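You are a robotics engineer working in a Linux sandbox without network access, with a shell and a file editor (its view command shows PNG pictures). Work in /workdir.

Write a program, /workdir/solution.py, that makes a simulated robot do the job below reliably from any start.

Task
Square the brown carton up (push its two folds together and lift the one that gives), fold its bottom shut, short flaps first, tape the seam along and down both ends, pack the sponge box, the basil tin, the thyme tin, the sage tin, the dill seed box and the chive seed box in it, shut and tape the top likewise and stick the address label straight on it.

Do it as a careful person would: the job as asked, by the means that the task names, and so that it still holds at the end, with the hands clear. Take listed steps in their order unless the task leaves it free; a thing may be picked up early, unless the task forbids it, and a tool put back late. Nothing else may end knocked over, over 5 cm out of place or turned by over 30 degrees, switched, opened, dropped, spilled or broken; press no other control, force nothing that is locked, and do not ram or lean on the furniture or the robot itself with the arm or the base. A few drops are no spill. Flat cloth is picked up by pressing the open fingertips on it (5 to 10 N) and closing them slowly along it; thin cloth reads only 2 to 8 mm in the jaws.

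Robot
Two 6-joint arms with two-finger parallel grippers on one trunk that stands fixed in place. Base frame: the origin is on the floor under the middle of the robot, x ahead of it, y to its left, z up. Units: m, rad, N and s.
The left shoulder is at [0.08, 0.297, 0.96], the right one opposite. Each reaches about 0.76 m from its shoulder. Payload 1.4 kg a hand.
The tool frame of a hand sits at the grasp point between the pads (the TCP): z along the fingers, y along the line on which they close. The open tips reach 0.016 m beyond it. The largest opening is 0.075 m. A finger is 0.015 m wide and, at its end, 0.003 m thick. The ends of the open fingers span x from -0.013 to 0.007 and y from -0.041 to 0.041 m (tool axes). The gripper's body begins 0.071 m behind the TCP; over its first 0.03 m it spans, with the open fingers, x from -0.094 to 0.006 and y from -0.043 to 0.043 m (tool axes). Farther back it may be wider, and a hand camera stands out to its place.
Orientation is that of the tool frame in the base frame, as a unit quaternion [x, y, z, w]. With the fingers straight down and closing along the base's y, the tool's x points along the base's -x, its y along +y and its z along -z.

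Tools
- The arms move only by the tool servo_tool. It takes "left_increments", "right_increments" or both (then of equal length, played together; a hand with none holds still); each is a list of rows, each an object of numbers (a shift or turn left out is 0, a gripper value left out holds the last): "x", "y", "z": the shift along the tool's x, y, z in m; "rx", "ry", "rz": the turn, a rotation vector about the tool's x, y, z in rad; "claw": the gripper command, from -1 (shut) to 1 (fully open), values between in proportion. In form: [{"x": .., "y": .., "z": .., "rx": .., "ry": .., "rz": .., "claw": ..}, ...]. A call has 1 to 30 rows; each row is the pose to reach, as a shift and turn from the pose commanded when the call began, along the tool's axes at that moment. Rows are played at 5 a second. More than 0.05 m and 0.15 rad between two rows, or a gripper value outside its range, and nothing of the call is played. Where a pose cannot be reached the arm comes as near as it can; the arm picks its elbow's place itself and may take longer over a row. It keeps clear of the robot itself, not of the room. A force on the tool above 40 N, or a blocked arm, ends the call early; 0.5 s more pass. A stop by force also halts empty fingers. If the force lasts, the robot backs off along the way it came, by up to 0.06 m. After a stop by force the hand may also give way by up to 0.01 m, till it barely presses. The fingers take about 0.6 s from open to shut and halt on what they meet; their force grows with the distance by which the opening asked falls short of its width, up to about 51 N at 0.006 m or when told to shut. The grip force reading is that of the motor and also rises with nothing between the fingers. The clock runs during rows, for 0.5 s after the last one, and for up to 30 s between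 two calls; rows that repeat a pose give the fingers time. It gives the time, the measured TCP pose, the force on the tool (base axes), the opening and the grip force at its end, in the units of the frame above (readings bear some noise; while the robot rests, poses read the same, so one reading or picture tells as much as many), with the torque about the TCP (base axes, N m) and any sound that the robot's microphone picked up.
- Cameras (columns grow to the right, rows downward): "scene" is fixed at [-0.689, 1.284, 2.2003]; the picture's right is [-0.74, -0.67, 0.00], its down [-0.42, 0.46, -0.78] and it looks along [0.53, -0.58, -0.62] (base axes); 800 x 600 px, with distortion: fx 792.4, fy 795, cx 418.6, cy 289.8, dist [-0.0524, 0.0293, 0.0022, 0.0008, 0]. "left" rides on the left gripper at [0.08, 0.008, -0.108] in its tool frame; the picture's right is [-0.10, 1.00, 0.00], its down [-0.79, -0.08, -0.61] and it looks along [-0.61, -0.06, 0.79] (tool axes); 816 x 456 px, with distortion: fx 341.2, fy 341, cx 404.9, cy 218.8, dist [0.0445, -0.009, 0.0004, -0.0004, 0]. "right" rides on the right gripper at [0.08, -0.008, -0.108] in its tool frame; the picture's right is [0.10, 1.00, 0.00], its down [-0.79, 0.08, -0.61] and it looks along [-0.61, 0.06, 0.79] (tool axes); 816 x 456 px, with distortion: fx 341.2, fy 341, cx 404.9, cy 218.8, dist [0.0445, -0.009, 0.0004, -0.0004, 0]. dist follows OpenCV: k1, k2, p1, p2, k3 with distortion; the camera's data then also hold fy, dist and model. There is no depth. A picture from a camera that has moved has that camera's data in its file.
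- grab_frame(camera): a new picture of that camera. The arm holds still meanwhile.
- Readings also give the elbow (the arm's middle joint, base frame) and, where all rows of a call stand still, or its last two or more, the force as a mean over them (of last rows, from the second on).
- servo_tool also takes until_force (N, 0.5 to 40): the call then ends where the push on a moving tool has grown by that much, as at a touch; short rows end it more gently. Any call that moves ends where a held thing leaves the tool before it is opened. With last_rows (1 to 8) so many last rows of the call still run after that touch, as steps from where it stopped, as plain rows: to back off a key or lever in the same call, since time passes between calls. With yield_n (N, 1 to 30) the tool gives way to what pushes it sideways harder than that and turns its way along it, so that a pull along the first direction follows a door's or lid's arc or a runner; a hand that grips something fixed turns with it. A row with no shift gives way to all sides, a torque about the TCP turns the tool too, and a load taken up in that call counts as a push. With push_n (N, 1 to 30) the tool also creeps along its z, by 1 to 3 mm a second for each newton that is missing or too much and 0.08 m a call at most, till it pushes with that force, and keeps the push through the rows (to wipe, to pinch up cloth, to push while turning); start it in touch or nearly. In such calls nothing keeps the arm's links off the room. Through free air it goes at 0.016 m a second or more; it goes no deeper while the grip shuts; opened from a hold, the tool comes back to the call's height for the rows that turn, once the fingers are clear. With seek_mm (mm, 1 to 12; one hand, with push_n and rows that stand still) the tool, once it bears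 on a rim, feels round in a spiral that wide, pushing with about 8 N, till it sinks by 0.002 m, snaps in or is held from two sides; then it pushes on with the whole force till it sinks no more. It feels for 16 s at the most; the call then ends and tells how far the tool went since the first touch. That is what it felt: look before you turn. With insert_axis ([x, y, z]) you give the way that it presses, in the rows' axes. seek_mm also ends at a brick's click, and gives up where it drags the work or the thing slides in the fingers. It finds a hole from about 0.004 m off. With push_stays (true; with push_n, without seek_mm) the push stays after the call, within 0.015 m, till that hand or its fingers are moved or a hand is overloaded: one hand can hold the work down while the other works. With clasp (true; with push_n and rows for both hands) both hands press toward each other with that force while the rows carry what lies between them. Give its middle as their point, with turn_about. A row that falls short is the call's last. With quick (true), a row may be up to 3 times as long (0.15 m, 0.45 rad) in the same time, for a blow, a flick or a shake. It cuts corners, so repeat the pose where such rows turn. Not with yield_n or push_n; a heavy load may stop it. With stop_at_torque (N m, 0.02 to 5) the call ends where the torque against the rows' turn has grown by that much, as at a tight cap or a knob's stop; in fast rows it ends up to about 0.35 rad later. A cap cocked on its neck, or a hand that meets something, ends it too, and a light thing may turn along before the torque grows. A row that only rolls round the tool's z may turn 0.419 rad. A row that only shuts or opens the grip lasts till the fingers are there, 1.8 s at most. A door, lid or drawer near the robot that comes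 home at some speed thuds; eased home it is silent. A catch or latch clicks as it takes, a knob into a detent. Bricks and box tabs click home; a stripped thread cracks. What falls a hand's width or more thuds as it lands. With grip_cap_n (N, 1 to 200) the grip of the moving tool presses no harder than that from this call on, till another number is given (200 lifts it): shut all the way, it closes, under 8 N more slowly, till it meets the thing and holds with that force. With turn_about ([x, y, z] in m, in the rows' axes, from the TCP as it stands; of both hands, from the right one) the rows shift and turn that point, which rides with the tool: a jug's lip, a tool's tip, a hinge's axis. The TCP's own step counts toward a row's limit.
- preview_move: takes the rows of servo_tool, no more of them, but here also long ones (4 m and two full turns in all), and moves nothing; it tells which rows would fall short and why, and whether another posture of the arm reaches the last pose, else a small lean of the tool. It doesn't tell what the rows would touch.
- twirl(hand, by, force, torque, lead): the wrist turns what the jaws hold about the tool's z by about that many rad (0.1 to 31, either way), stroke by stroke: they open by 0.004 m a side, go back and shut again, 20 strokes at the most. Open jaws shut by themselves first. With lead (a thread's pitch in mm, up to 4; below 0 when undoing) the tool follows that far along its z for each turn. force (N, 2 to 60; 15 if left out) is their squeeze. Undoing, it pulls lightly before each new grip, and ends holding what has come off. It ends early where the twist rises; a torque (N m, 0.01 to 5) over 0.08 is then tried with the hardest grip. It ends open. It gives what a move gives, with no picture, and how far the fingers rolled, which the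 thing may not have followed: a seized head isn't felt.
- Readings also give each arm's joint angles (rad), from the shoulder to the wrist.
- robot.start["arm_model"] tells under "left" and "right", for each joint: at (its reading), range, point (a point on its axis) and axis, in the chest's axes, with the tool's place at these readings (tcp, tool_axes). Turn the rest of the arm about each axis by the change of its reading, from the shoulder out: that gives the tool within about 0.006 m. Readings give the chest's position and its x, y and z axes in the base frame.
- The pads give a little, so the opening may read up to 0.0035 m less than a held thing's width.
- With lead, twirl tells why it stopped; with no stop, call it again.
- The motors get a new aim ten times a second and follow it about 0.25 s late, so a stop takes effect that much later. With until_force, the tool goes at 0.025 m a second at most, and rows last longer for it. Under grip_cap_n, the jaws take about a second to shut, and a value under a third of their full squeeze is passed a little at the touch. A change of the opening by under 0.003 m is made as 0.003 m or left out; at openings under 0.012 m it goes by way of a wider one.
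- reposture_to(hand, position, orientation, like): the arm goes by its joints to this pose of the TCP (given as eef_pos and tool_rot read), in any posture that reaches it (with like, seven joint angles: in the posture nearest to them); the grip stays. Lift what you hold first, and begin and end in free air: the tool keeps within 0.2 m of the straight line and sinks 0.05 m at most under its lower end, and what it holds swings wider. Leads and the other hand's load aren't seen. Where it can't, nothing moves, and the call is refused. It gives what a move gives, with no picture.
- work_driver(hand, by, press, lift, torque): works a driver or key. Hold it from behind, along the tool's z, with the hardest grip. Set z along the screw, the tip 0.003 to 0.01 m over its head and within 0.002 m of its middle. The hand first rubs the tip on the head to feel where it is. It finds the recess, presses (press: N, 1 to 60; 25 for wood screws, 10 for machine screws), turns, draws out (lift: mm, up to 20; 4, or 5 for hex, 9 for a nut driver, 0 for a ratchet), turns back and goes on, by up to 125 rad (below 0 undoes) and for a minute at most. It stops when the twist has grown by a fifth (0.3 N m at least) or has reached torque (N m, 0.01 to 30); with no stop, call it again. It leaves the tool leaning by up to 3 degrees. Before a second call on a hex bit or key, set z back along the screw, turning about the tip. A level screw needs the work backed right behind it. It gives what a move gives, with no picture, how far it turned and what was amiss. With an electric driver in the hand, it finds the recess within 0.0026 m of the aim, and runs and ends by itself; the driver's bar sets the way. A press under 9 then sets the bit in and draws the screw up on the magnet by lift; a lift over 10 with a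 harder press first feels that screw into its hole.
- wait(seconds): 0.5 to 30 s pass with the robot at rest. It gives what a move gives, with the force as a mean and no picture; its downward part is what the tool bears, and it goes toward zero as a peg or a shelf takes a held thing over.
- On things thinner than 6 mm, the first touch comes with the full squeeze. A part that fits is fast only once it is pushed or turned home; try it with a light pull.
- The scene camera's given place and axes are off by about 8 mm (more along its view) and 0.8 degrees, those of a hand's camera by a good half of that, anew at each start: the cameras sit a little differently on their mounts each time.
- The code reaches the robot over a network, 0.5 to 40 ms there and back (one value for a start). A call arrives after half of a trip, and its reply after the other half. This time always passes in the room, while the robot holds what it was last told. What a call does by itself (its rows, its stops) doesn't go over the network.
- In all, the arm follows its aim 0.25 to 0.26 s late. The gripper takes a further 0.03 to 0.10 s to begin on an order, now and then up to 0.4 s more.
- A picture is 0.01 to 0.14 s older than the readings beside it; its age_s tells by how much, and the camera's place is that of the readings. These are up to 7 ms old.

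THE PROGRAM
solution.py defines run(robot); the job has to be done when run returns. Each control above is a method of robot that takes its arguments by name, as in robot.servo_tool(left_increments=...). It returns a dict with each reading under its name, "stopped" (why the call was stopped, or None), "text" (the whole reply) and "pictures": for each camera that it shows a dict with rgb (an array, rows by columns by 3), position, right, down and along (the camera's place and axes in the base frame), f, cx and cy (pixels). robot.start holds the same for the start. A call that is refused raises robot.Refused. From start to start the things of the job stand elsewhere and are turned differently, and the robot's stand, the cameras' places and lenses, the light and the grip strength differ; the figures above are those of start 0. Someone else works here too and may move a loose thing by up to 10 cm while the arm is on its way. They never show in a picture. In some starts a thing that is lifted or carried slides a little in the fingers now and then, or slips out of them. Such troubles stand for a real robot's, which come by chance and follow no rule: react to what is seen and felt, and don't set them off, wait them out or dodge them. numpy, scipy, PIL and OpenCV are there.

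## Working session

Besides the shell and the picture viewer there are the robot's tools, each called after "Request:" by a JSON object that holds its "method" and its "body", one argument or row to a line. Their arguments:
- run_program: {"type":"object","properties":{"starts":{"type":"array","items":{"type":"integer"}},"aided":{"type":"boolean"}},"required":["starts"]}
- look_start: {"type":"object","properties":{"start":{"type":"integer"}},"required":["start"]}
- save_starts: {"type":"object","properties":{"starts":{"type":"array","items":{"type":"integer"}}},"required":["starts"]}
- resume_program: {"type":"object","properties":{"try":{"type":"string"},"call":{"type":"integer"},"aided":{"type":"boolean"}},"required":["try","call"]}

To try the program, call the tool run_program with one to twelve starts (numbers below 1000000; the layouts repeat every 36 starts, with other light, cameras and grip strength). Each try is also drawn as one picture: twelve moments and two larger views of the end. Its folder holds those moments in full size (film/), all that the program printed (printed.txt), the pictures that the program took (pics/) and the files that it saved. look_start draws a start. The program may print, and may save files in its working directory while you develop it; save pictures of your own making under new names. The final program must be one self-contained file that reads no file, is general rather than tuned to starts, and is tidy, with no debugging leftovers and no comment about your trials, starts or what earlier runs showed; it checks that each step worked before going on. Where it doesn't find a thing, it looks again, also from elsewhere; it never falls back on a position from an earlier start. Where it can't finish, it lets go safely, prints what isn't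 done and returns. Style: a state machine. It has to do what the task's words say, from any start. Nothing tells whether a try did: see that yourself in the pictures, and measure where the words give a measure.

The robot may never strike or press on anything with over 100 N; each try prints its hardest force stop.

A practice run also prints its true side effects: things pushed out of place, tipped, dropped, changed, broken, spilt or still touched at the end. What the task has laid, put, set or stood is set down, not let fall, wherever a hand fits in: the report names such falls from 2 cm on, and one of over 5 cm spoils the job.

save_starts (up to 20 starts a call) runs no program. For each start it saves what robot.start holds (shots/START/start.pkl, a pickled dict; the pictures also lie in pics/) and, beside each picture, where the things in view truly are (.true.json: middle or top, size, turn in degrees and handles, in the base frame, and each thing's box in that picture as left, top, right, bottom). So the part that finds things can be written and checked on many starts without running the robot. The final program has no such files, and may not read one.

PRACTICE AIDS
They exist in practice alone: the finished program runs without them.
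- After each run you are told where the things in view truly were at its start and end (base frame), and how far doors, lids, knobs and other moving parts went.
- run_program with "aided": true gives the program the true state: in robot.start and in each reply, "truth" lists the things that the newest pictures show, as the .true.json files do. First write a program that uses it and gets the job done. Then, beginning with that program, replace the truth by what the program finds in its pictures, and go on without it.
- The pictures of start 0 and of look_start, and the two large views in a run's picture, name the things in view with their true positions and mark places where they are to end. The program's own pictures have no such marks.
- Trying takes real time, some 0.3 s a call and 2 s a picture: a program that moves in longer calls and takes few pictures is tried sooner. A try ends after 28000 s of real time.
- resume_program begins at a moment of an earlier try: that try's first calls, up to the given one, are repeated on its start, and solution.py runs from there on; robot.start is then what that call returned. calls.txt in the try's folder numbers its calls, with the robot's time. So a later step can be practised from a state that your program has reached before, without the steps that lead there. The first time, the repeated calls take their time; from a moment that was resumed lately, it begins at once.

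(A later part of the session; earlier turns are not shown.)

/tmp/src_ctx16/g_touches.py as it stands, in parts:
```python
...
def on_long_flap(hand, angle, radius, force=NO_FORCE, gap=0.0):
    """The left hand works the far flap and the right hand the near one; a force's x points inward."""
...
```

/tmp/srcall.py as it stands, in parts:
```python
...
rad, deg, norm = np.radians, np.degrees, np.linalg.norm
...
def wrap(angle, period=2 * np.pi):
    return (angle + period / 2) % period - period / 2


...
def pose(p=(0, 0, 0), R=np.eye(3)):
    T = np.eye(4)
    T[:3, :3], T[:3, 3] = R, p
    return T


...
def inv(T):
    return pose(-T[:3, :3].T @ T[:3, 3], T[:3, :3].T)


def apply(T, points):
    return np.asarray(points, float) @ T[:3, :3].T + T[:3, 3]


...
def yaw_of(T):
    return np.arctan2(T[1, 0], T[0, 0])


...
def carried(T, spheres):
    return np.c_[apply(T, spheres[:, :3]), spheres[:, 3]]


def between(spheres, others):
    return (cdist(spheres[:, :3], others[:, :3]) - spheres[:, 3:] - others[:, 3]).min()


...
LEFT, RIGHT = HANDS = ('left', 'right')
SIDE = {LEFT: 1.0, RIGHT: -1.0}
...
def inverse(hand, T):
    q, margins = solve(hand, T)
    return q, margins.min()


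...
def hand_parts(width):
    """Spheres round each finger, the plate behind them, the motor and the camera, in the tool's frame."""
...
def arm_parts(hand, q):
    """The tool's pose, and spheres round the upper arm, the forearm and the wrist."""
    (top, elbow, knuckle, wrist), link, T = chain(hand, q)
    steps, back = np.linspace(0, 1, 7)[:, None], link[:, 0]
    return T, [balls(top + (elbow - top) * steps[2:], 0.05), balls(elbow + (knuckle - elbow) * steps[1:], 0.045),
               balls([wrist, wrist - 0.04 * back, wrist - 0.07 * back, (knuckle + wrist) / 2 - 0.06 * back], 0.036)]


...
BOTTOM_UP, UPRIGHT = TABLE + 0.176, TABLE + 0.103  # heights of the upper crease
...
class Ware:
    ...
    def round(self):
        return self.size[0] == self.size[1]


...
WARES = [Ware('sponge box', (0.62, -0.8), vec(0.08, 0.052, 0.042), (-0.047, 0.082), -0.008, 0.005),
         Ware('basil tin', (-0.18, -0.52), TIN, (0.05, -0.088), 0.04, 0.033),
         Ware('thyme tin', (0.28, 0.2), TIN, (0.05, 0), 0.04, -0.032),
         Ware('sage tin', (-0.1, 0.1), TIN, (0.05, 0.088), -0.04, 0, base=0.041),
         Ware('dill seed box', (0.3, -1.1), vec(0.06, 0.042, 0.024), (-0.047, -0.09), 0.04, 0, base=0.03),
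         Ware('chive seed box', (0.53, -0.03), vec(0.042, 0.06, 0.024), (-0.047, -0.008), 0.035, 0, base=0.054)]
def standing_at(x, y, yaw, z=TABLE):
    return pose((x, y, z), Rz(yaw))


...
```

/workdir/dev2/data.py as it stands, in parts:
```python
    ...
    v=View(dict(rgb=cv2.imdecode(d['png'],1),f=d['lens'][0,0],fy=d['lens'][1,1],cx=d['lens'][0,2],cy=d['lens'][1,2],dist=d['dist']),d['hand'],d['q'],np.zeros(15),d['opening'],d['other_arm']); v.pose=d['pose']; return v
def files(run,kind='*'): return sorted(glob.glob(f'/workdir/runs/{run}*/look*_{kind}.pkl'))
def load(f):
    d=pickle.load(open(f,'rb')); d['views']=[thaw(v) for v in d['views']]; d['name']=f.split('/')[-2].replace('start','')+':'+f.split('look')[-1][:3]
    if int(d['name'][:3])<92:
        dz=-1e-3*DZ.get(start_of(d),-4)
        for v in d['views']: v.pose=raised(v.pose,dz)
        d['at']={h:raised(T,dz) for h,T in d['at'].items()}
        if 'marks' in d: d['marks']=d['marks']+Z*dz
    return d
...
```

Request:
{"method": "resume_program", "body": {
  "try": "100_start8",
  "call": 279,
  "aided": true
}}

```text
start 8: the program ran to its end; ended at 773 s after 25 calls; force stops 1, the hardest at 40 N; side effects: carton is still touched; carton back bottom is still touched; picture: runs/101_start8/film.png
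truly, at the start (base frame, m): brown carton middle [0.419, 0.025, 0.742], turned -106.0 degrees; sponge box middle [0.544, 0.351, 0.77], turned -97.0 degrees; brown carton inside top [0.376, 0.037, 0.818], turned -106.0 degrees; basil tin middle [0.36, 0.283, 0.765], turned -107.0 degrees; thyme tin middle [0.447, 0.269, 0.765], turned -99.0 degrees; sage tin middle [0.534, 0.255, 0.765], turned -91.0 degrees; dill seed box middle [0.374, 0.379, 0.761], turned -102.0 degrees; chive seed box middle [0.455, 0.366, 0.761], turned -100.0 degrees; address label middle [0.493, -0.498, 0.824], turned -94.0 degrees; brown carton back bottom flap middle [0.292, -0.094, 0.751], turned to 0.0 degrees (shut 90.0, open 0.0); brown carton front bottom flap middle [0.333, 0.05, 0.742], turned to 0.0 degrees (shut 90.0, open 0.0); brown carton left bottom flap middle [0.347, 0.082, 0.748], turned to 0.0 degrees (shut 90.0, open 0.0); goods board middle [0.455, 0.318, 0.744], turned -99.0 degrees; brown carton back wall middle [0.377, -0.119, 0.751], turned to 178.0 degrees (shut 90.0, open 0.0); brown carton left wall middle [0.429, 0.059, 0.748], turned to 2.0 degrees (shut 90.0, open 0.0); brown carton back top flap middle [0.462, -0.144, 0.751], turned to 0.0 degrees (shut 90.0, open 0.0)
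truly, at the end (base frame, m): brown carton middle [0.313, -0.093, 0.866], turned -74.0 degrees; sponge box middle [0.551, 0.384, 0.77], turned -100.0 degrees; brown carton inside top [0.387, -0.072, 0.911], turned -74.0 degrees; basil tin middle [0.365, 0.326, 0.765], turned -110.0 degrees; thyme tin middle [0.439, 0.318, 0.765], turned -103.0 degrees; sage tin middle [0.536, 0.288, 0.765], turned -95.0 degrees; dill seed box middle [0.383, 0.421, 0.761], turned -105.0 degrees; chive seed box middle [0.464, 0.403, 0.761], turned -103.0 degrees; address label middle [0.493, -0.498, 0.824], turned -94.0 degrees; brown carton back bottom flap middle [0.431, -0.066, 0.938], turned to 57.7 degrees (shut 90.0, open 0.0); brown carton front bottom flap middle [0.342, -0.085, 0.94], turned to 52.3 degrees (shut 90.0, open 0.0); brown carton left bottom flap middle [0.366, -0.005, 0.912], turned to 92.1 degrees (shut 90.0, open 0.0); brown carton back wall middle [0.462, -0.057, 0.866], turned to 92.6 degrees (shut 90.0, open 0.0); brown carton right bottom flap middle [0.409, -0.146, 0.912], turned to 92.1 degrees (shut 90.0, open 0.0); brown carton left wall middle [0.357, 0.032, 0.866], turned to 87.4 degrees (shut 90.0, open 0.0); brown carton front top flap middle [0.314, -0.093, 0.778], turned to 1.4 degrees (shut 90.0, open 0.0)
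truly, parts that move: brown carton back bottom flap turns from 90 (shut) to 0 (open) degrees: 0 at the start, -9 to 57.7 on the way, 57.7 at the end; brown carton front bottom flap turns from 90 (shut) to 0 (open) degrees: 0 at the start, -7.8 to 90.4 on the way, 52.3 at the end; brown carton left bottom flap turns from 90 (shut) to 0 (open) degrees: 0 at the start, 0 to 153.3 on the way, 92.1 at the end; brown carton back wall turns from 90 (shut) to 0 (open) degrees: 178 at the start, 45 to 178 on the way, 92.6 at the end; brown carton left wall turns from 90 (shut) to 0 (open) degrees: 2 at the start, 2 to 135.1 on the way, 87.4 at the end; brown carton back top flap turns from 90 (shut) to 0 (open) degrees: 0 at the start, 0 to 3.5 on the way, 1.2 at the end; brown carton left top flap turns from 90 (shut) to 0 (open) degrees: 0 at the start, 0 to 0.4 on the way, 0.4 at the end; brown carton front top flap turns from 90 (shut) to 0 (open) degrees: 0 at the start, -0.6 to 12.5 on the way, 1.4 at the end
resumed 100_start8 FOLD_LONG 742 0.0
0 [85.  3. 59.] [-81.   5. -11.] [0.49 0.56 1.3  0.61 1.03 0.94] bB1 bT1 bW93 fB52 fT1 lB92 lT0 lW87 rB92 rT0 rW87 |carton [0.313, -0.093, 0.866] -75 90 
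6 [78.  3. 58.] [-80.   4. -10.] [0.5  0.53 1.34 0.59 1.04 0.94] bB6 bT1 bW93 fB52 fT1 lB92 lT0 lW87 rB92 rT0 rW87 |carton [0.313, -0.093, 0.866] -75 90 
12 [72.  4. 55.] [-78.   3. -10.] [0.51 0.51 1.4  0.55 1.04 0.96] bB12 bT1 bW93 fB52 fT1 lB92 lT0 lW87 rB92 rT0 rW87 |carton [0.314, -0.093, 0.866] -74 90 
20 [68.  3. 53.] [-79.   3. -10.] [0.52 0.48 1.45 0.5  1.07 0.96] bB16 bT1 bW93 fB52 fT1 lB92 lT0 lW87 rB92 rT0 rW87 |carton [0.314, -0.093, 0.866] -74 90 
30 [62.  3. 48.] [-80.   4. -10.] [0.54 0.45 1.51 0.44 1.1  0.96] bB23 bT1 bW93 fB52 fT1 lB92 lT0 lW87 rB92 rT0 rW87 |carton [0.313, -0.093, 0.866] -74 90 
45 [50.  2. 39.] [-80.   4. -10.] [0.57 0.41 1.61 0.36 1.13 0.98] bB39 bT1 bW93 fB52 fT1 lB92 lT0 lW87 rB92 rT0 rW87 |carton [0.313, -0.093, 0.866] -74 90 
60 [39.  3. 27.] [-81.   4. -11.] [0.59 0.39 1.68 0.3  1.15 0.98] bB58 bT1 bW93 fB52 fT1 lB92 lT0 lW87 rB92 rT0 rW87 |carton [0.313, -0.093, 0.866] -74 90
```

```bash
cd /workdir; sed -n 1,20p src/g_touches.py; cat > /tmp/w6.py <<'EOF'
from data import *
for (x,y,yaw,z) in ((0.38,-0.09,10,BOTTOM_UP),(0.38,0.12,0,BOTTOM_UP),(0.44,0.03,13,BOTTOM_UP),(0.38,-0.12,18,UPRIGHT),(0.43,-0.04,9,UPRIGHT)):
    B=standing_at(x,y,rad(yaw),z); out=[]
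    for a in (0,30,45,60,75,90):
        row=[]
        for sh in (0,0.02):
            arms={}
            for h in HANDS:
                T=B@pose(Y*SIDE[h]*sh*max(a-45,0)/45)@on_long_flap(h,rad(a),0.061-a/9000)[0]; q,m=inverse(h,T); T,links=arm_parts(h,q)
                arms[h]=np.concatenate([*links,carried(T,np.concatenate(hand_parts(0.0)))])
            row.append(round(1e3*between(arms[LEFT],arms[RIGHT])))
        out.append(row)
    print(x,y,yaw,out)
EOF
dev2/py /tmp/w6.py
```

```text
# ------------------------------------------------------------------ how the hands meet the things
# A touch is a tool pose and the force that its fingertip exerts, both in the carton's frame: x across
# the carton and away from the robot, y along it to the left, z up.


def fingertip(p, R, point=FINGERTIP):
    return pose(p, R) @ pose(-np.asarray(point))


def leaning(hand, lean, pitch=0.0):
    """Fingers down, with the wrist leaning out to the hand's own side."""
    return Ry(pitch) @ Rx(-SIDE[hand] * lean) @ DOWN


def on_flat(height, force=0.0):
    """Both hands on top of the flat carton."""
    return {hand: (fingertip((-0.01, 0.09 * side - 0.015, 0.01 - 0.002 * side + height), leaning(hand, 0.6, -0.15)), -Z * force)
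            for hand, side in SIDE.items()}


0.38 -0.09 10 [[90, 90], [46, 46], [45, 45], [44, 57], [43, 53], [40, 57]]
0.38 0.12 0 [[90, 90], [46, 46], [45, 45], [44, 57], [43, 53], [40, 57]]
0.44 0.03 13 [[90, 90], [46, 46], [45, 45], [44, 57], [43, 53], [40, 57]]
0.38 -0.12 18 [[90, 90], [46, 46], [45, 45], [44, 57], [43, 53], [40, 57]]
0.43 -0.04 9 [[90, 90], [46, 46], [45, 45], [44, 57], [43, 53], [40, 57]]
```

```bash
cd /workdir; cat > dev2/pk.py <<'EOF'
from data import *
# pk.py RUN : true places of the packed wares in the carton's frame (mm) at each look after packing
for run in sys.argv[1:]:
  for r in sorted(glob.glob(f'/workdir/runs/{run}*')):
    last=None
    for f in files(r.split('/')[-1],'carton'):
        d=pickle.load(open(f,'rb')); t=d['truth']
        if d['carton'][1]!='UPRIGHT' or 'brown carton' not in d['fresh']: continue
        c=t['brown carton']; op=rad(t.get('brown carton left wall',{}).get('now',88)); P=standing_at(*c['centre'][:2],wrap(rad(c['yaw']+90),np.pi))@pose((-0.0762,-0.0762*np.cos(op),0)); o=[]
        for w in WARES:
            if w.name in d['fresh']:
                u=t[w.name]; p=apply(inv(P),u['centre'])
                if abs(p[0])<0.09 and abs(p[1])<0.12: o.append(f"{w.name[:3]}{(p*1e3).round().astype(int).tolist()}y{deg(wrap(rad(u['yaw'])-yaw_of(P),np.pi)):.0f}t{u['tilt']}".replace(' ',''))
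        if o and d['carton'][3][1]<1 and len(o)>=int(os.environ.get('N',1)): last=f"{r.split('/')[-1][4:]} {d['clock']:.0f} "+' '.join(o); os.environ.get('ALL') and print(last)
    os.environ.get('ALL') or print(last)
EOF
ALL=1 dev2/py dev2/pk.py 100_start3 | head -8; N=4 dev2/py dev2/pk.py 099 100; grep -n "def in_carton" -B14 -A14 src/g_touches.py
```

```text
start3 1260 spo[-41,19,27]y89t4
start3 1310 spo[-41,19,27]y89t4 bas[46,29,22]y-61t6
start3 1360 spo[-41,19,27]y89t4 bas[46,29,22]y-61t6 thy[45,-27,23]y88t7
start3 1416 spo[-42,18,27]y89t4 bas[46,29,22]y-61t6 thy[45,-27,23]y88t7 sag[-44,-4,63]y-82t4
start3 1472 spo[-42,18,27]y89t4 bas[46,29,22]y-60t6 thy[45,-27,23]y88t7 sag[-44,-4,63]y-82t4 dil[46,19,51]y-82t4
start3 1529 spo[-42,18,27]y89t4 bas[46,29,22]y-60t6 thy[45,-27,23]y88t7 sag[-44,-4,63]y-82t4 dil[45,18,51]y-83t4 chi[38,-7,73]y-1t4
start3 1570 spo[-43,18,27]y89t4 bas[44,27,22]y-60t6 thy[44,-27,23]y88t7 sag[-46,-8,62]y-82t4 dil[44,20,51]y-83t4 chi[37,-6,73]y-1t4
start3 1609 spo[-43,16,27]y-90t4 bas[45,26,22]y-59t6 thy[44,-28,23]y89t7 sag[-45,-10,62]y-81t4 dil[45,19,51]y-82t4 chi[38,-7,73]y0t4
start1 1307 spo[-43,5,27]y-89t3 bas[50,48,23]y78t0 thy[49,-27,22]y0t7 sag[-45,-7,63]y10t3 dil[45,3,51]y-90t1 chi[39,3,75]y0t1
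start4 1263 spo[-42,3,27]y-89t3 bas[46,19,22]y32t5 thy[47,-33,23]y1t3 sag[-45,-2,63]y-35t3 dil[43,-3,51]y86t1 chi[41,0,75]y-1t1
None
start8 1273 spo[-43,2,27]y-89t3 bas[44,23,22]y77t5 thy[47,-29,23]y1t8 sag[-45,-5,63]y-81t3 dil[43,8,51]y-87t1 chi[39,4,74]y0t1
start0 1240 spo[-42,1,28]y-90t0 bas[42,27,22]y-13t6 thy[49,-26,22]y2t7 sag[-41,1,65]y-76t0 dil[43,1,51]y-89t0 chi[38,-3,75]y0t0
start2 1258 spo[-42,3,27]y-88t3 bas[45,28,22]y77t6 thy[48,-26,22]y-6t7 sag[-45,-4,63]y10t3 dil[46,1,51]y-89t0 chi[36,1,75]y2t0
start3 1639 spo[-42,18,27]y-90t4 bas[45,27,22]y-60t6 thy[44,-27,22]y88t7 sag[-44,-10,62]y-81t4 dil[45,21,50]y-83t4 chi[39,-5,73]y-1t4
start5 1476 spo[-41,5,27]y-89t3 bas[46,26,22]y72t6 thy[43,-26,22]y-45t7 sag[-47,-6,63]y11t3 dil[43,6,51]y-87t1 chi[38,2,75]y-1t1
start6 1481 spo[-41,9,27]y-90t3 bas[45,26,22]y-13t6 thy[42,-26,22]y-89t7 sag[-47,-3,63]y-79t3 dil[43,7,51]y-88t1 chi[39,5,75]y-1t1
start8 2023 spo[-38,2,27]y-89t3 bas[49,29,22]y-9t6 thy[45,-29,23]y-6t7 sag[-47,-3,63]y-86t3 dil[44,0,51]y-89t1 chi[42,6,75]y0t1
120-    """The right hand's command for having the gun at G, with its roller exerting a force."""
121-    T, back = G @ hold, inv(hold)
122-    return pressing(RIGHT, T, GUN_WEIGHT, apply(back, GUN_CENTRE)) @ inv(T) @ pressing(RIGHT, T, force, apply(back, ROLLER))
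123-
124-
125-def packing_lean(along):
126-    """The hand fits in the carton only if it leans the more, the farther along it reaches."""
127-    return rad(5) + 6.5 * along
128-
129-
130-def on_ware(ware, lean):
131-    return fingertip((0, 0, ware.size[2] / 2 - 0.015), Ry(-lean) @ np.diag([1.0, -1, -1]))
132-
133-
134:def in_carton(ware, lean, across, along, height):
135-    """The left tool holding a ware so high over the carton's floor, in the floor's frame."""
136-    R = Rz(np.pi / 2) @ Rx(-8 * across) @ Ry(lean - packing_lean(along))
137-    return pose((across, along, height + ware.size[2] / 2), R) @ on_ware(ware, lean)
138-
139-
140-def shaft(floor):
141-    """The open carton's walls and flaps, as boxes."""
142-    sides = ((WALL - BOARD, END), (END - BOARD, WALL)) * 2
143-    return [(floor @ pose(R=Rz(k * np.pi / 2)) @ pose((inside + 0.03, 0, 0.085)), vec(0.03, span + 0.06, 0.085))
144-            for k, (inside, span) in enumerate(sides)]
145-
146-
147-def on_label(along=0.0, height=0.0):
148-    """The right jaws round the label's free end, pointing down along it, in the label's frame."""
```

```bash
cd /workdir; ls src dev2 | head -100; wc -l src/*.py
```

```text
dev2:
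an.py
bg
cache.py
cn.sh
data.py
ed.py
err0.pkl
err16.pkl
err18.pkl
err19.pkl
err2.pkl
err3.pkl
err5.pkl
err7.pkl
fk.sh
lab.py
last.sh
lg.sh
lg2.sh
lk.py
mk.sh
mk3.sh
odd.py
over.py
over3.py
pk.py
py
sm.py
start
t1.py
tc.py
tcs.py
x1.py
x10.py
x11.py
x12.py
x2.py
x3.py
x4.py
x5.py
x6.py
x7.py
x8.py
x9.py
y1.py

src:
a_geometry.py
b_arms.py
c_rig.py
d_sight.py
e_things.py
e_zmodels.py
f_eyes.py
g_touches.py
h_job.py
   137 src/a_geometry.py
   142 src/b_arms.py
   259 src/c_rig.py
   210 src/d_sight.py
   167 src/e_things.py
   358 src/e_zmodels.py
   223 src/f_eyes.py
   185 src/g_touches.py
   669 src/h_job.py
  2350 total
```

```bash
cd /workdir; cat src/h_job.py | head -420
```

```text
# ------------------------------------------------------------------ the job

MOST_ATTEMPTS = 7


class State(Enum):
    SURVEY = 'find the things'
    SQUARE = 'square the carton up'
    STAND = 'stand it bottom up'
    FOLD_SHORT = 'fold the short flaps'
    FOLD_LONG = 'fold the long flaps'
    TAPE = 'tape the seam'
    CHECK_TAPE = 'see that the tape runs down both ends'
    TURN = 'turn the carton upright'
    PACK = 'pack the goods'
    RETURN_GUN = 'put the tape gun back'
    LABEL = 'stick the label on'
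    DONE = 'done'


class Job:
    """Each state looks at the work and, unless it finds its step done, acts and comes round to look again."""

    def __init__(self, rig, bench, eyes):
        self.rig, self.bench, self.eyes = rig, bench, eyes
        self.state, self.attempt = State.SURVEY, 0
        self.hold = self.in_hand = None
        self.packed, self.strips, self.tape_lacking = [], Counter(), False
        self.squeeze, self.fold_height, self.spreads = 17, -0.0005, 0

    def carry_out(self):
        """Go from state to state until the job is done or a step has failed too often."""
        visits = Counter()
        while self.state is not State.DONE:
            step = self.state, self.bench.carton and self.bench.carton.lie, len(self.packed)
            self.attempt = visits[step]
            visits[step] += 1
            if self.attempt > MOST_ATTEMPTS:
                return
            try:
                self.state = getattr(self, self.state.name.lower())()
            except Trouble as trouble:
                print(f'Trying to {self.state.value}: {trouble}.')
                if not self.recover(trouble):
                    return

    def recover(self, trouble):
        """Come clear after a step that failed, lay down what is still held, and look at what became of the carton."""
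        rig = self.rig
        for _ in range(3):
            try:
                if isinstance(trouble, Slipped):
                    self.let_go()
                for hand in HANDS:
                    rig.back_off(hand)
                if self.hold is not None:
                    self.park_gun()
                if self.in_hand:
                    self.put_back()
                if self.bench.carton:
                    self.eyes.find_carton()
                return True
            except Trouble as again:
                trouble = again
        return False

    def let_go(self):
        """What has slipped from a hand lies under it."""
        if self.hold is not None:
            self.release_gun(under(self.rig.at(RIGHT) @ inv(self.hold), GUN_HEIGHT))
        if self.in_hand:
            ware, grasp = self.in_hand
            self.release_ware(under(self.rig.at(LEFT) @ inv(grasp), self.bench.wares[ware.name][2, 3]))

    def leave(self):
        """Set down what is still held, and leave the tape gun in its place and the hands clear."""
        rig = self.rig
        for hand in HANDS:
            with contextlib.suppress(Trouble):
                if len(rig.loads[hand]):
                    rig.follow(hand, raised(rig.aim[hand], -0.25), speed=0.025, until_force=12)
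        with contextlib.suppress(Trouble):
            self.let_go()
            if self.bench.gun is not None:
                self.return_gun()
        for hand in HANDS:
            with contextlib.suppress(Trouble):
                rig.travel(hand, REST[hand])

    def survey(self):
        self.eyes.survey(aside=15 * self.attempt * (-1) ** self.attempt)
        return State.SQUARE

    # ---- helpers

    def commands(self, frame, touches):
        return {hand: self.rig.poised(hand, frame @ T, frame[:3, :3] @ force) for hand, (T, force) in touches.items()}

    def work(self, frame, *touches, **options):
        self.rig.move(*(self.commands(frame, touch) for touch in touches), **options)

    def reach(self, frame, touches, opening=0.0):
        """Bring the hands through free air to these touches, and make sure that the carton is still there."""
        for hand, T in self.commands(frame, touches).items():
            self.rig.travel(hand, T, opening)
        self.eyes.confirm_carton(touches)

    def room(self, hand, poses, ignore, enough=0.015):
        """How freely a hand can take these poses, up to what is enough."""
        joints = [inverse(hand, T) for T in poses]
        return min(min(enough, enough * margin / 0.15, self.rig.clearance(hand, q, 0.04, ignore)) for q, margin in joints)

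    def parking(self):
        """The gun turned on its board so that the right hand can take it either way round."""
        def parked(back, turn):
            return self.bench.station @ pose((-back, 0.015, 0), Rz(rad(turn))) @ pose((-0.04, -0.012, 0))

        def worth(way):
            rooms = [self.room(RIGHT, [parked(*way) @ hold], ('gun', 'board', 'table', 'carton'), 0.03)
                     for hold in (TAPING_HOLD, *CARRYING_HOLDS)]
            return min(rooms[0], max(rooms[1:])) - 0.03 * abs(way[0] - 0.12) - 1e-4 * abs(way[1] - 60)

        return parked(*max(grid((0.12, 0.105, 0.09, 0.075), (50, 60, 70, 80)), key=worth))

    def expect(self, **changes):
        self.bench.set_carton(replace(self.bench.carton, **changes))

    def attempting(self, **changes):
        """The carton is about to be changed so, unless the step fails."""
        self.bench.set_carton(replace(self.bench.carton, **changes), self.bench.carton)

    def site(self, carton, yaws, touches, held=(), beyond=0.0):
        """The best place for a carton, turned by one of the yaws, for these touches, with the gun held so and room beyond it."""
        rig, yaws = self.rig, rad(yaws)
        height = 0 if carton.lie is Lie.TUBE else carton.crease[2, 3] - TABLE
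        low, high = carton.bounds[0], carton.bounds[1] + X * beyond
        outline = balls(np.unique(np.r_[grid(np.linspace(low[0], high[0], 7), (low[1], high[1]), (0.004, high[2])),
                                        grid((low[0], high[0]), np.linspace(low[1], high[1], 9), (0.004, high[2]))], axis=0))
        poses = [(hand, raised(T, height), NO_LOAD, len(touch) > 1 and hand == [*touch][-1])
                 for touch in touches for hand, (T, _) in touch.items()]
        poses += [(RIGHT, raised(G, height) @ TAPING_HOLD, carried(inv(TAPING_HOLD), GUN_SHAPE), True) for G in held]
        things = rig.around(('carton', 'table'))
        others = rig.around(('carton', 'table', 'gun')) if held else things
        things = things + list(gun_boxes(self.parking).values())

        def worth(place):
            ring = carried(place, outline)
            rooms = [rig.gaps(ring, things).min(), self.bench.on_the_table(ring) + 0.05]
            if min(rooms) < 0.002:
                return min(rooms) - 1
            arms = {}
            for hand, T, load, paired in poses:
                q, margin = inverse(hand, place @ T)
                if margin < -0.4:
                    return margin
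                arms[hand] = rig.shape(hand, q, 0.0)
                rooms += [0.1 * margin, rig.gaps(np.r_[arms[hand], carried(place @ T, load)], others).min()]
                if paired:
                    rooms.append(between(arms[LEFT], arms[RIGHT]) - 0.008 * (not held))
            rooms = np.minimum(rooms, 0.02)
            return rooms.min() + rooms.mean() - 0.01 * norm(apart(place, carton.place) * vec(1, 0.1))

        if min(yaws) - 0.1 < yaw_of(carton.place) < max(yaws) + 0.1:
            staying = worth(carton.place) + 0.008
        else:
            staying = -np.inf
        if staying > 0.04:
            return carton.place
        places = grid(np.arange(0.32, 0.58, 0.03), np.arange(-0.18, 0.23, 0.03), yaws)
        x, y, yaw = max(places, key=lambda place: worth(standing_at(*place)))
        best = max((standing_at(x + dx, y + dy, yaw) for dx, dy in grid(*[(-0.012, 0, 0.012)] * 2)), key=worth)
        return carton.place if staying >= worth(best) else best

    def shove(self, goal):
        """Slide the standing carton between the fingertips to another place; false if it is there already."""
        carton = self.bench.carton
        if goal is carton.place:
            return False
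        start, end = carton.crease, replace(carton, place=goal).crease
        self.reach(start, at_ends(0.025, height=0.005))
        self.work(start, at_ends(force=3), speed=0.04, dwell=1)
        self.attempting(place=goal)
        self.rig.move(*(self.commands(blend(start, end, t), at_ends(force=3)) for t in np.linspace(0, 1, 7)[1:]),
                      speed=0.05, turn=0.25, dwell=2)
        self.work(end, at_ends(0.025, height=0.005), speed=0.05)
        return True

    def settle(self, yaws, touches, **needs):
        """Bring the standing carton to where these touches can be made; gives the frame of its upper crease."""
        for _ in range(3):
            goal = self.site(self.bench.carton, yaws, touches, **needs)
            if not self.shove(goal) or all(vec(*apart(self.eyes.find_carton().place, goal)) < (0.02, rad(8))):
                break
        return self.bench.carton.crease

    def come_over(self, hand, place, grasp_at, find, heights, opening):
        """Bring a hand down over a thing by steps, following it if it is moved; gives the thing's place and the grasp."""
        for _ in range(5):
            grasp = grasp_at(place)
            for height in heights:
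                hover = raised(place @ grasp, height)
                if height == heights[0]:
                    self.rig.travel(hand, hover, opening, dwell=1)
                else:
                    self.rig.follow(hand, hover, speed=0.06, dwell=1)
                place = find()
                if any(vec(*apart(self.rig.aim[hand], raised(place @ grasp, height))) > (0.015, 0.2)):
                    break
            else:
                return place, grasp
        raise Trouble('the hand did not come over what it is to take')

    # ---- squaring and standing up

    def square(self):
        tube = self.eyes.find_carton()
        if tube.opening > rad(72):
            return State.STAND
        if tube.opening < rad(10):
            self.drag(self.site(tube, (-10, 0, 10), SQUARING))
        self.open_up(self.bench.carton)
        return State.SQUARE

    def drag(self, goal):
        start = self.bench.carton.place
        if goal is start:
            return
        self.reach(start, on_flat(0.04))
        self.work(start, on_flat(0.006), on_flat(0, 5), speed=0.06, dwell=2)
        self.attempting(place=goal)
        self.rig.move(*(self.commands(blend(start, goal, t), on_flat(0, 5)) for t in (0.33, 0.67, 1)),
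                      speed=0.04, turn=0.2, dwell=2)
        self.work(goal, on_flat(0.04))
        self.eyes.find_carton()

    def feel_table(self, C, hands):
        """How much higher than reckoned each of these hands finds the table, beside the flat carton's folds."""
        touches = {hand: at_folds(0, gap=0.012)[hand][0] for hand in hands}
        self.work(C, {hand: (raised(T, -apply(T, FINGERTIP)[2] - 0.003), -3 * Z) for hand, T in touches.items()}, speed=0.04, dwell=2)
        return Counter({hand: self.rig.tip(hand)[2] - TABLE - 0.0007 for hand in hands})

    def open_up(self, tube):
        """Push the folds together, then lay the tube over the other way so that it springs back to square."""
        rig, C, start = self.rig, tube.place, tube.opening * (tube.opening > rad(10))
        goal = self.site(replace(tube, place=C @ pose(-0.12 * Y), opening=rad(150)), (-10, 0, 10), SQUARED)
        self.reach(C, at_folds(start, gap=0.012, height=0.05))
        table = self.feel_table(C, [LEFT] if start else HANDS)
        table[RIGHT] += self.fold_height

        def folds(angle, force=0.0, gap=0.0, height=0.0):
            return {hand: (raised(T, table[hand]), push) for hand, (T, push) in at_folds(angle, force, gap, height).items()}

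        self.work(C, folds(start, gap=0.012, height=0.002), folds(start, gap=0.002, height=0.001), speed=0.04, dwell=1)
        self.work(C, folds(start, gap=-0.003, height=0.0005), folds(start, 3, -0.003), folds(start, 5), speed=0.025, dwell=1)
        table[RIGHT] += 0.8 * (apply(C @ folds(start)[RIGHT][0], FINGERTIP) - rig.tip(RIGHT))[2]
        self.work(C, folds(start, 5), folds(start, 8), speed=0.025, dwell=1)
        if not start:
            self.break_open(C, folds)
        self.bench.set_carton(replace(tube, place=goal, opening=rad(85)), replace(tube, opening=rad(30)), tube)
        easing = ((35, 14, 0), (45, 10, 0), (55, 7, 0.15), (65, 5, 0.4), (75, 3, 1))
        rig.move(*(self.commands(blend(C, goal, part), folds(rad(angle), force, height=0.0015))
                   for angle, force, part in easing if rad(angle) > start), speed=0.04, turn=0.3, dwell=2)
        goal = goal @ pose(Y * np.clip(apply(inv(goal), rig.tip(LEFT))[1] - 0.112, 0, 0.02))

        def over(angle, inward=0.0, down=0.0, gap=0.0):
            return {RIGHT: (at_folds(rad(angle), gap=gap, height=1.5 * gap - 0.002)[RIGHT][0], vec(0, inward, -down))}

        self.work(goal, over(88, 3, 3), over(88, 3, 10), speed=0.04, dwell=1)
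        self.work(goal, *({LEFT: at_folds(0, gap=gap, height=height)[LEFT]} for gap, height in ((0.04, 0.04), (0.12, 0.12), (0.24, 0.2))))
        self.work(goal, over(100, 2, 9), over(112, 1, 7), over(125, 0, 5), over(140, 0, 4), over(150, 0, 3), speed=0.05, dwell=10)
        self.work(goal, *(over(angle, gap=0.003) for angle in (135, 120, 105, 90, 75)), over(75, gap=0.03), speed=0.06)

    def break_open(self, C, folds):
        """Squeeze the flat carton and lift one fold; if it gives, the fingertips come a little nearer to each other."""
        def span():
            return norm(self.rig.tip(LEFT) - self.rig.tip(RIGHT))

        self.work(C, folds(rad(2.5), 12), folds(rad(3.5), 15), folds(rad(6), self.squeeze), speed=0.03, dwell=3)
        flat = span()
        if flat > 0.335:
            self.work(C, *(folds(rad(angle), self.squeeze) for angle in (11, 18)), folds(rad(26), 17), speed=0.04, dwell=2)
        if not 0.004 < flat - span() < 0.03:
            self.work(C, folds(rad(8), 11), folds(rad(3), 6), folds(0), at_folds(0, gap=0.012, height=0.01), speed=0.04)
            if flat > 0.335:
                self.squeeze, self.fold_height = min(self.squeeze + 3, 26), self.fold_height + 0.0005
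            else:
                self.fold_height -= 0.001
            raise Trouble('the folds did not give')

    def stand(self):
        rig, carton = self.rig, self.bench.carton
        if carton.lie is Lie.BOTTOM_UP:
            return State.FOLD_SHORT
        lying = carton.place @ pose(-Y * 0.076 * np.cos(carton.opening))
        goal = self.site(replace(carton, lie=Lie.BOTTOM_UP), FOLDING_YAWS, FOLDING)

        def worth(way):
            reach, tip, pinch, turn = flipping(*way, lying, goal)
            return self.room(way[0], reach + tip + turn, ('carton',)) - 0.01 * way[1]

        hand, slant = max(itertools.product(HANDS, rad((30, 45, 60))), key=worth)
        reach, tip, pinch, turn = flipping(hand, slant, lying, goal)
        rig.travel(OTHER[hand], REST[OTHER[hand]])
        rig.travel(hand, reach[0], 0.04)
        self.eyes.confirm_carton([hand])
        self.attempting(place=goal, lie=Lie.BOTTOM_UP)
        try:
            rig.follow(hand, reach[1], *tip, speed=0.05)
            rig.follow(hand, pinch, speed=0.03, opening={hand: 0}, dwell=3, grip_cap_n=200)
            rig.follow(hand, *turn, speed=0.08, dwell=1)
            rig.follow(hand, raised(turn[-1], -0.028), speed=0.03, dwell=1)
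        finally:
            rig.grip(hand, 0.04)
            rig.follow(hand, rig.aim[hand] @ pose(-Z * 0.05))
        self.eyes.find_carton()
        return State.STAND

    # ---- folding

    def spread(self, B):
        """Bend the long flaps out a little: leaning in, they would bar the way of the short ones."""
        self.reach(B, spreading(-0.018, 0.04))
        self.work(B, spreading(-0.018), speed=0.05)
        self.work(B, spreading(0), spreading(min(0.009 + 0.002 * self.spreads, 0.015), force=3.5), speed=0.02, dwell=10)
        self.work(B, spreading(-0.015), spreading(-0.015, 0.04), speed=0.04)
        self.spreads += 1
        self.eyes.find_carton()

    def fold_short(self):
        flaps = self.bench.carton.flaps
        if flaps[1::2].min() > rad(78):
            return State.FOLD_LONG
        B = self.settle(FOLDING_YAWS, FOLDING)
        if flaps[::2].max() > rad(3) or self.bench.carton.lie is Lie.UPRIGHT or self.attempt:
            self.spread(B)
            B = self.settle(FOLDING_YAWS, FOLDING)
        self.reach(B, on_short_flaps(0, gap=0.025))
        self.work(B, *(on_short_flaps(a, 4) for a in rad(np.linspace(0, 160, 17))), speed=0.06)
        self.rig.wait(8)
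        self.work(B, *(on_short_flaps(a) for a in rad(np.linspace(160, 60, 11))), on_short_flaps(rad(60), gap=0.03), speed=0.06)
        self.expect(flaps=rad((0, 86, 0, 86)))
        self.eyes.find_carton()
        return State.FOLD_SHORT

    def fold_long(self):
        flaps = self.bench.carton.flaps
        if flaps[::2].min() > rad(40):
            return State.TAPE
        B = self.settle(FOLDING_YAWS, FOLDING)
        for hand in (RIGHT, LEFT):
            if flaps[2 if hand == RIGHT else 0] <= rad(40):
                self.fold_flap(B, hand, beside_folded=hand == LEFT or flaps[0] > rad(40))
        self.eyes.find_carton()
        return State.FOLD_LONG

    def fold_flap(self, B, hand, beside_folded):
        """Fold one long flap down while the other hand keeps the carton from sliding."""
        other, stop = OTHER[hand], -0.015 if beside_folded else 0.035

        def folding(angle, pressed=True):
            radius = 0.061 - angle / 9000
            push = 4.4 * min(1, angle / 12) * vec(np.cos(rad(angle)), 0, -np.sin(rad(angle)) - 0.3) * pressed
            return {hand: on_long_flap(hand, rad(angle), radius, -8 * Z if angle == 90 and pressed else push),
                    other: on_long_flap(other, rad(1.6 * push[0]) * (stop > 0), stop, push * X, gap=0.002 * (angle == 90))}

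        self.reach(B, {other: on_long_flap(other, 0, max(stop, 0.01), gap=0.022), hand: on_long_flap(hand, 0, 0.061, gap=0.022)})
        self.work(B, {other: on_long_flap(other, 0, stop, gap=0.015)})
        self.work(B, *map(folding, (0, 6, 12, 20, 30, 45, 60, 75, 88, 90)), speed=0.04)
        self.rig.wait(7)
        self.work(B, *({hand: folding(angle, False)[hand]} for angle in (80, 65, 50, 35, 20)),
                  {other: on_long_flap(other, 0, max(stop, 0.01), gap=0.022), hand: on_long_flap(hand, rad(15), 0.075, gap=0.02)}, speed=0.06)
        flaps = self.bench.carton.flaps.copy()
        flaps[2 if hand == RIGHT else 0] = rad(52)
        self.expect(flaps=flaps)

    # ---- taping

    def take_gun(self, hold):
        rig = self.rig
        G, _ = self.come_over(RIGHT, self.bench.gun, lambda place: hold, self.eyes.find_gun, (0.07, 0.045), 0.05)
        rig.follow(RIGHT, raised(G @ hold, 0.04), G @ hold, speed=0.05, dwell=1)
        rig.grip(RIGHT, 0)
        if abs(rig.width(RIGHT) - HANDLE_WIDTH) > 0.005:
            rig.grip(RIGHT, 0.05)
            raise Trouble('the hand missed the tape gun')
        self.hold, rig.loads[RIGHT] = hold, carried(inv(hold), GUN_SHAPE)
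        self.bench.set_gun(None)
        return G

    def put_gun(self, G):
        """Lower the gun till it stands, which is sooner if it has slid in the fingers."""
        with contextlib.suppress(Trouble):
            self.rig.follow(RIGHT, bearing(raised(G, 0.003), self.hold), G @ self.hold, speed=0.025, dwell=1, until_force=18)
        self.release_gun(G)

    def release_gun(self, G):
        self.hold, self.rig.loads[RIGHT] = None, NO_LOAD
        self.bench.set_gun(G)
        self.rig.grip(RIGHT, 0.05)
        self.rig.follow(RIGHT, raised(self.rig.aim[RIGHT], 0.07))
        self.eyes.find_gun()

    def park_gun(self):
        self.rig.travel(RIGHT, bearing(raised(self.parking, 0.05), self.hold), speed=0.15)
        self.put_gun(self.parking)

    def move_gun(self, goal):
        """Carry the gun low over its board to another place on it."""
        way = [raised(blend(self.bench.gun, goal, t), height) for t in (0, 0.5, 1) for height in (0, 0.04)]
        start = self.take_gun(max(CARRYING_HOLDS, key=lambda hold: self.room(RIGHT, [G @ hold for G in way], ('gun', 'board'))))
        self.rig.follow(RIGHT, *(bearing(raised(blend(start, goal, t), 0.03), self.hold) for t in np.linspace(0, 1, 5)), speed=0.07)
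        self.put_gun(goal)

    def tape(self):
        rig, bench = self.rig, self.bench
        if bench.carton.shut and not self.tape_lacking:
            return State.CHECK_TAPE
        if any(vec(*apart(bench.gun, self.parking)) > (0.04, rad(20))):
            self.move_gun(self.parking)
```

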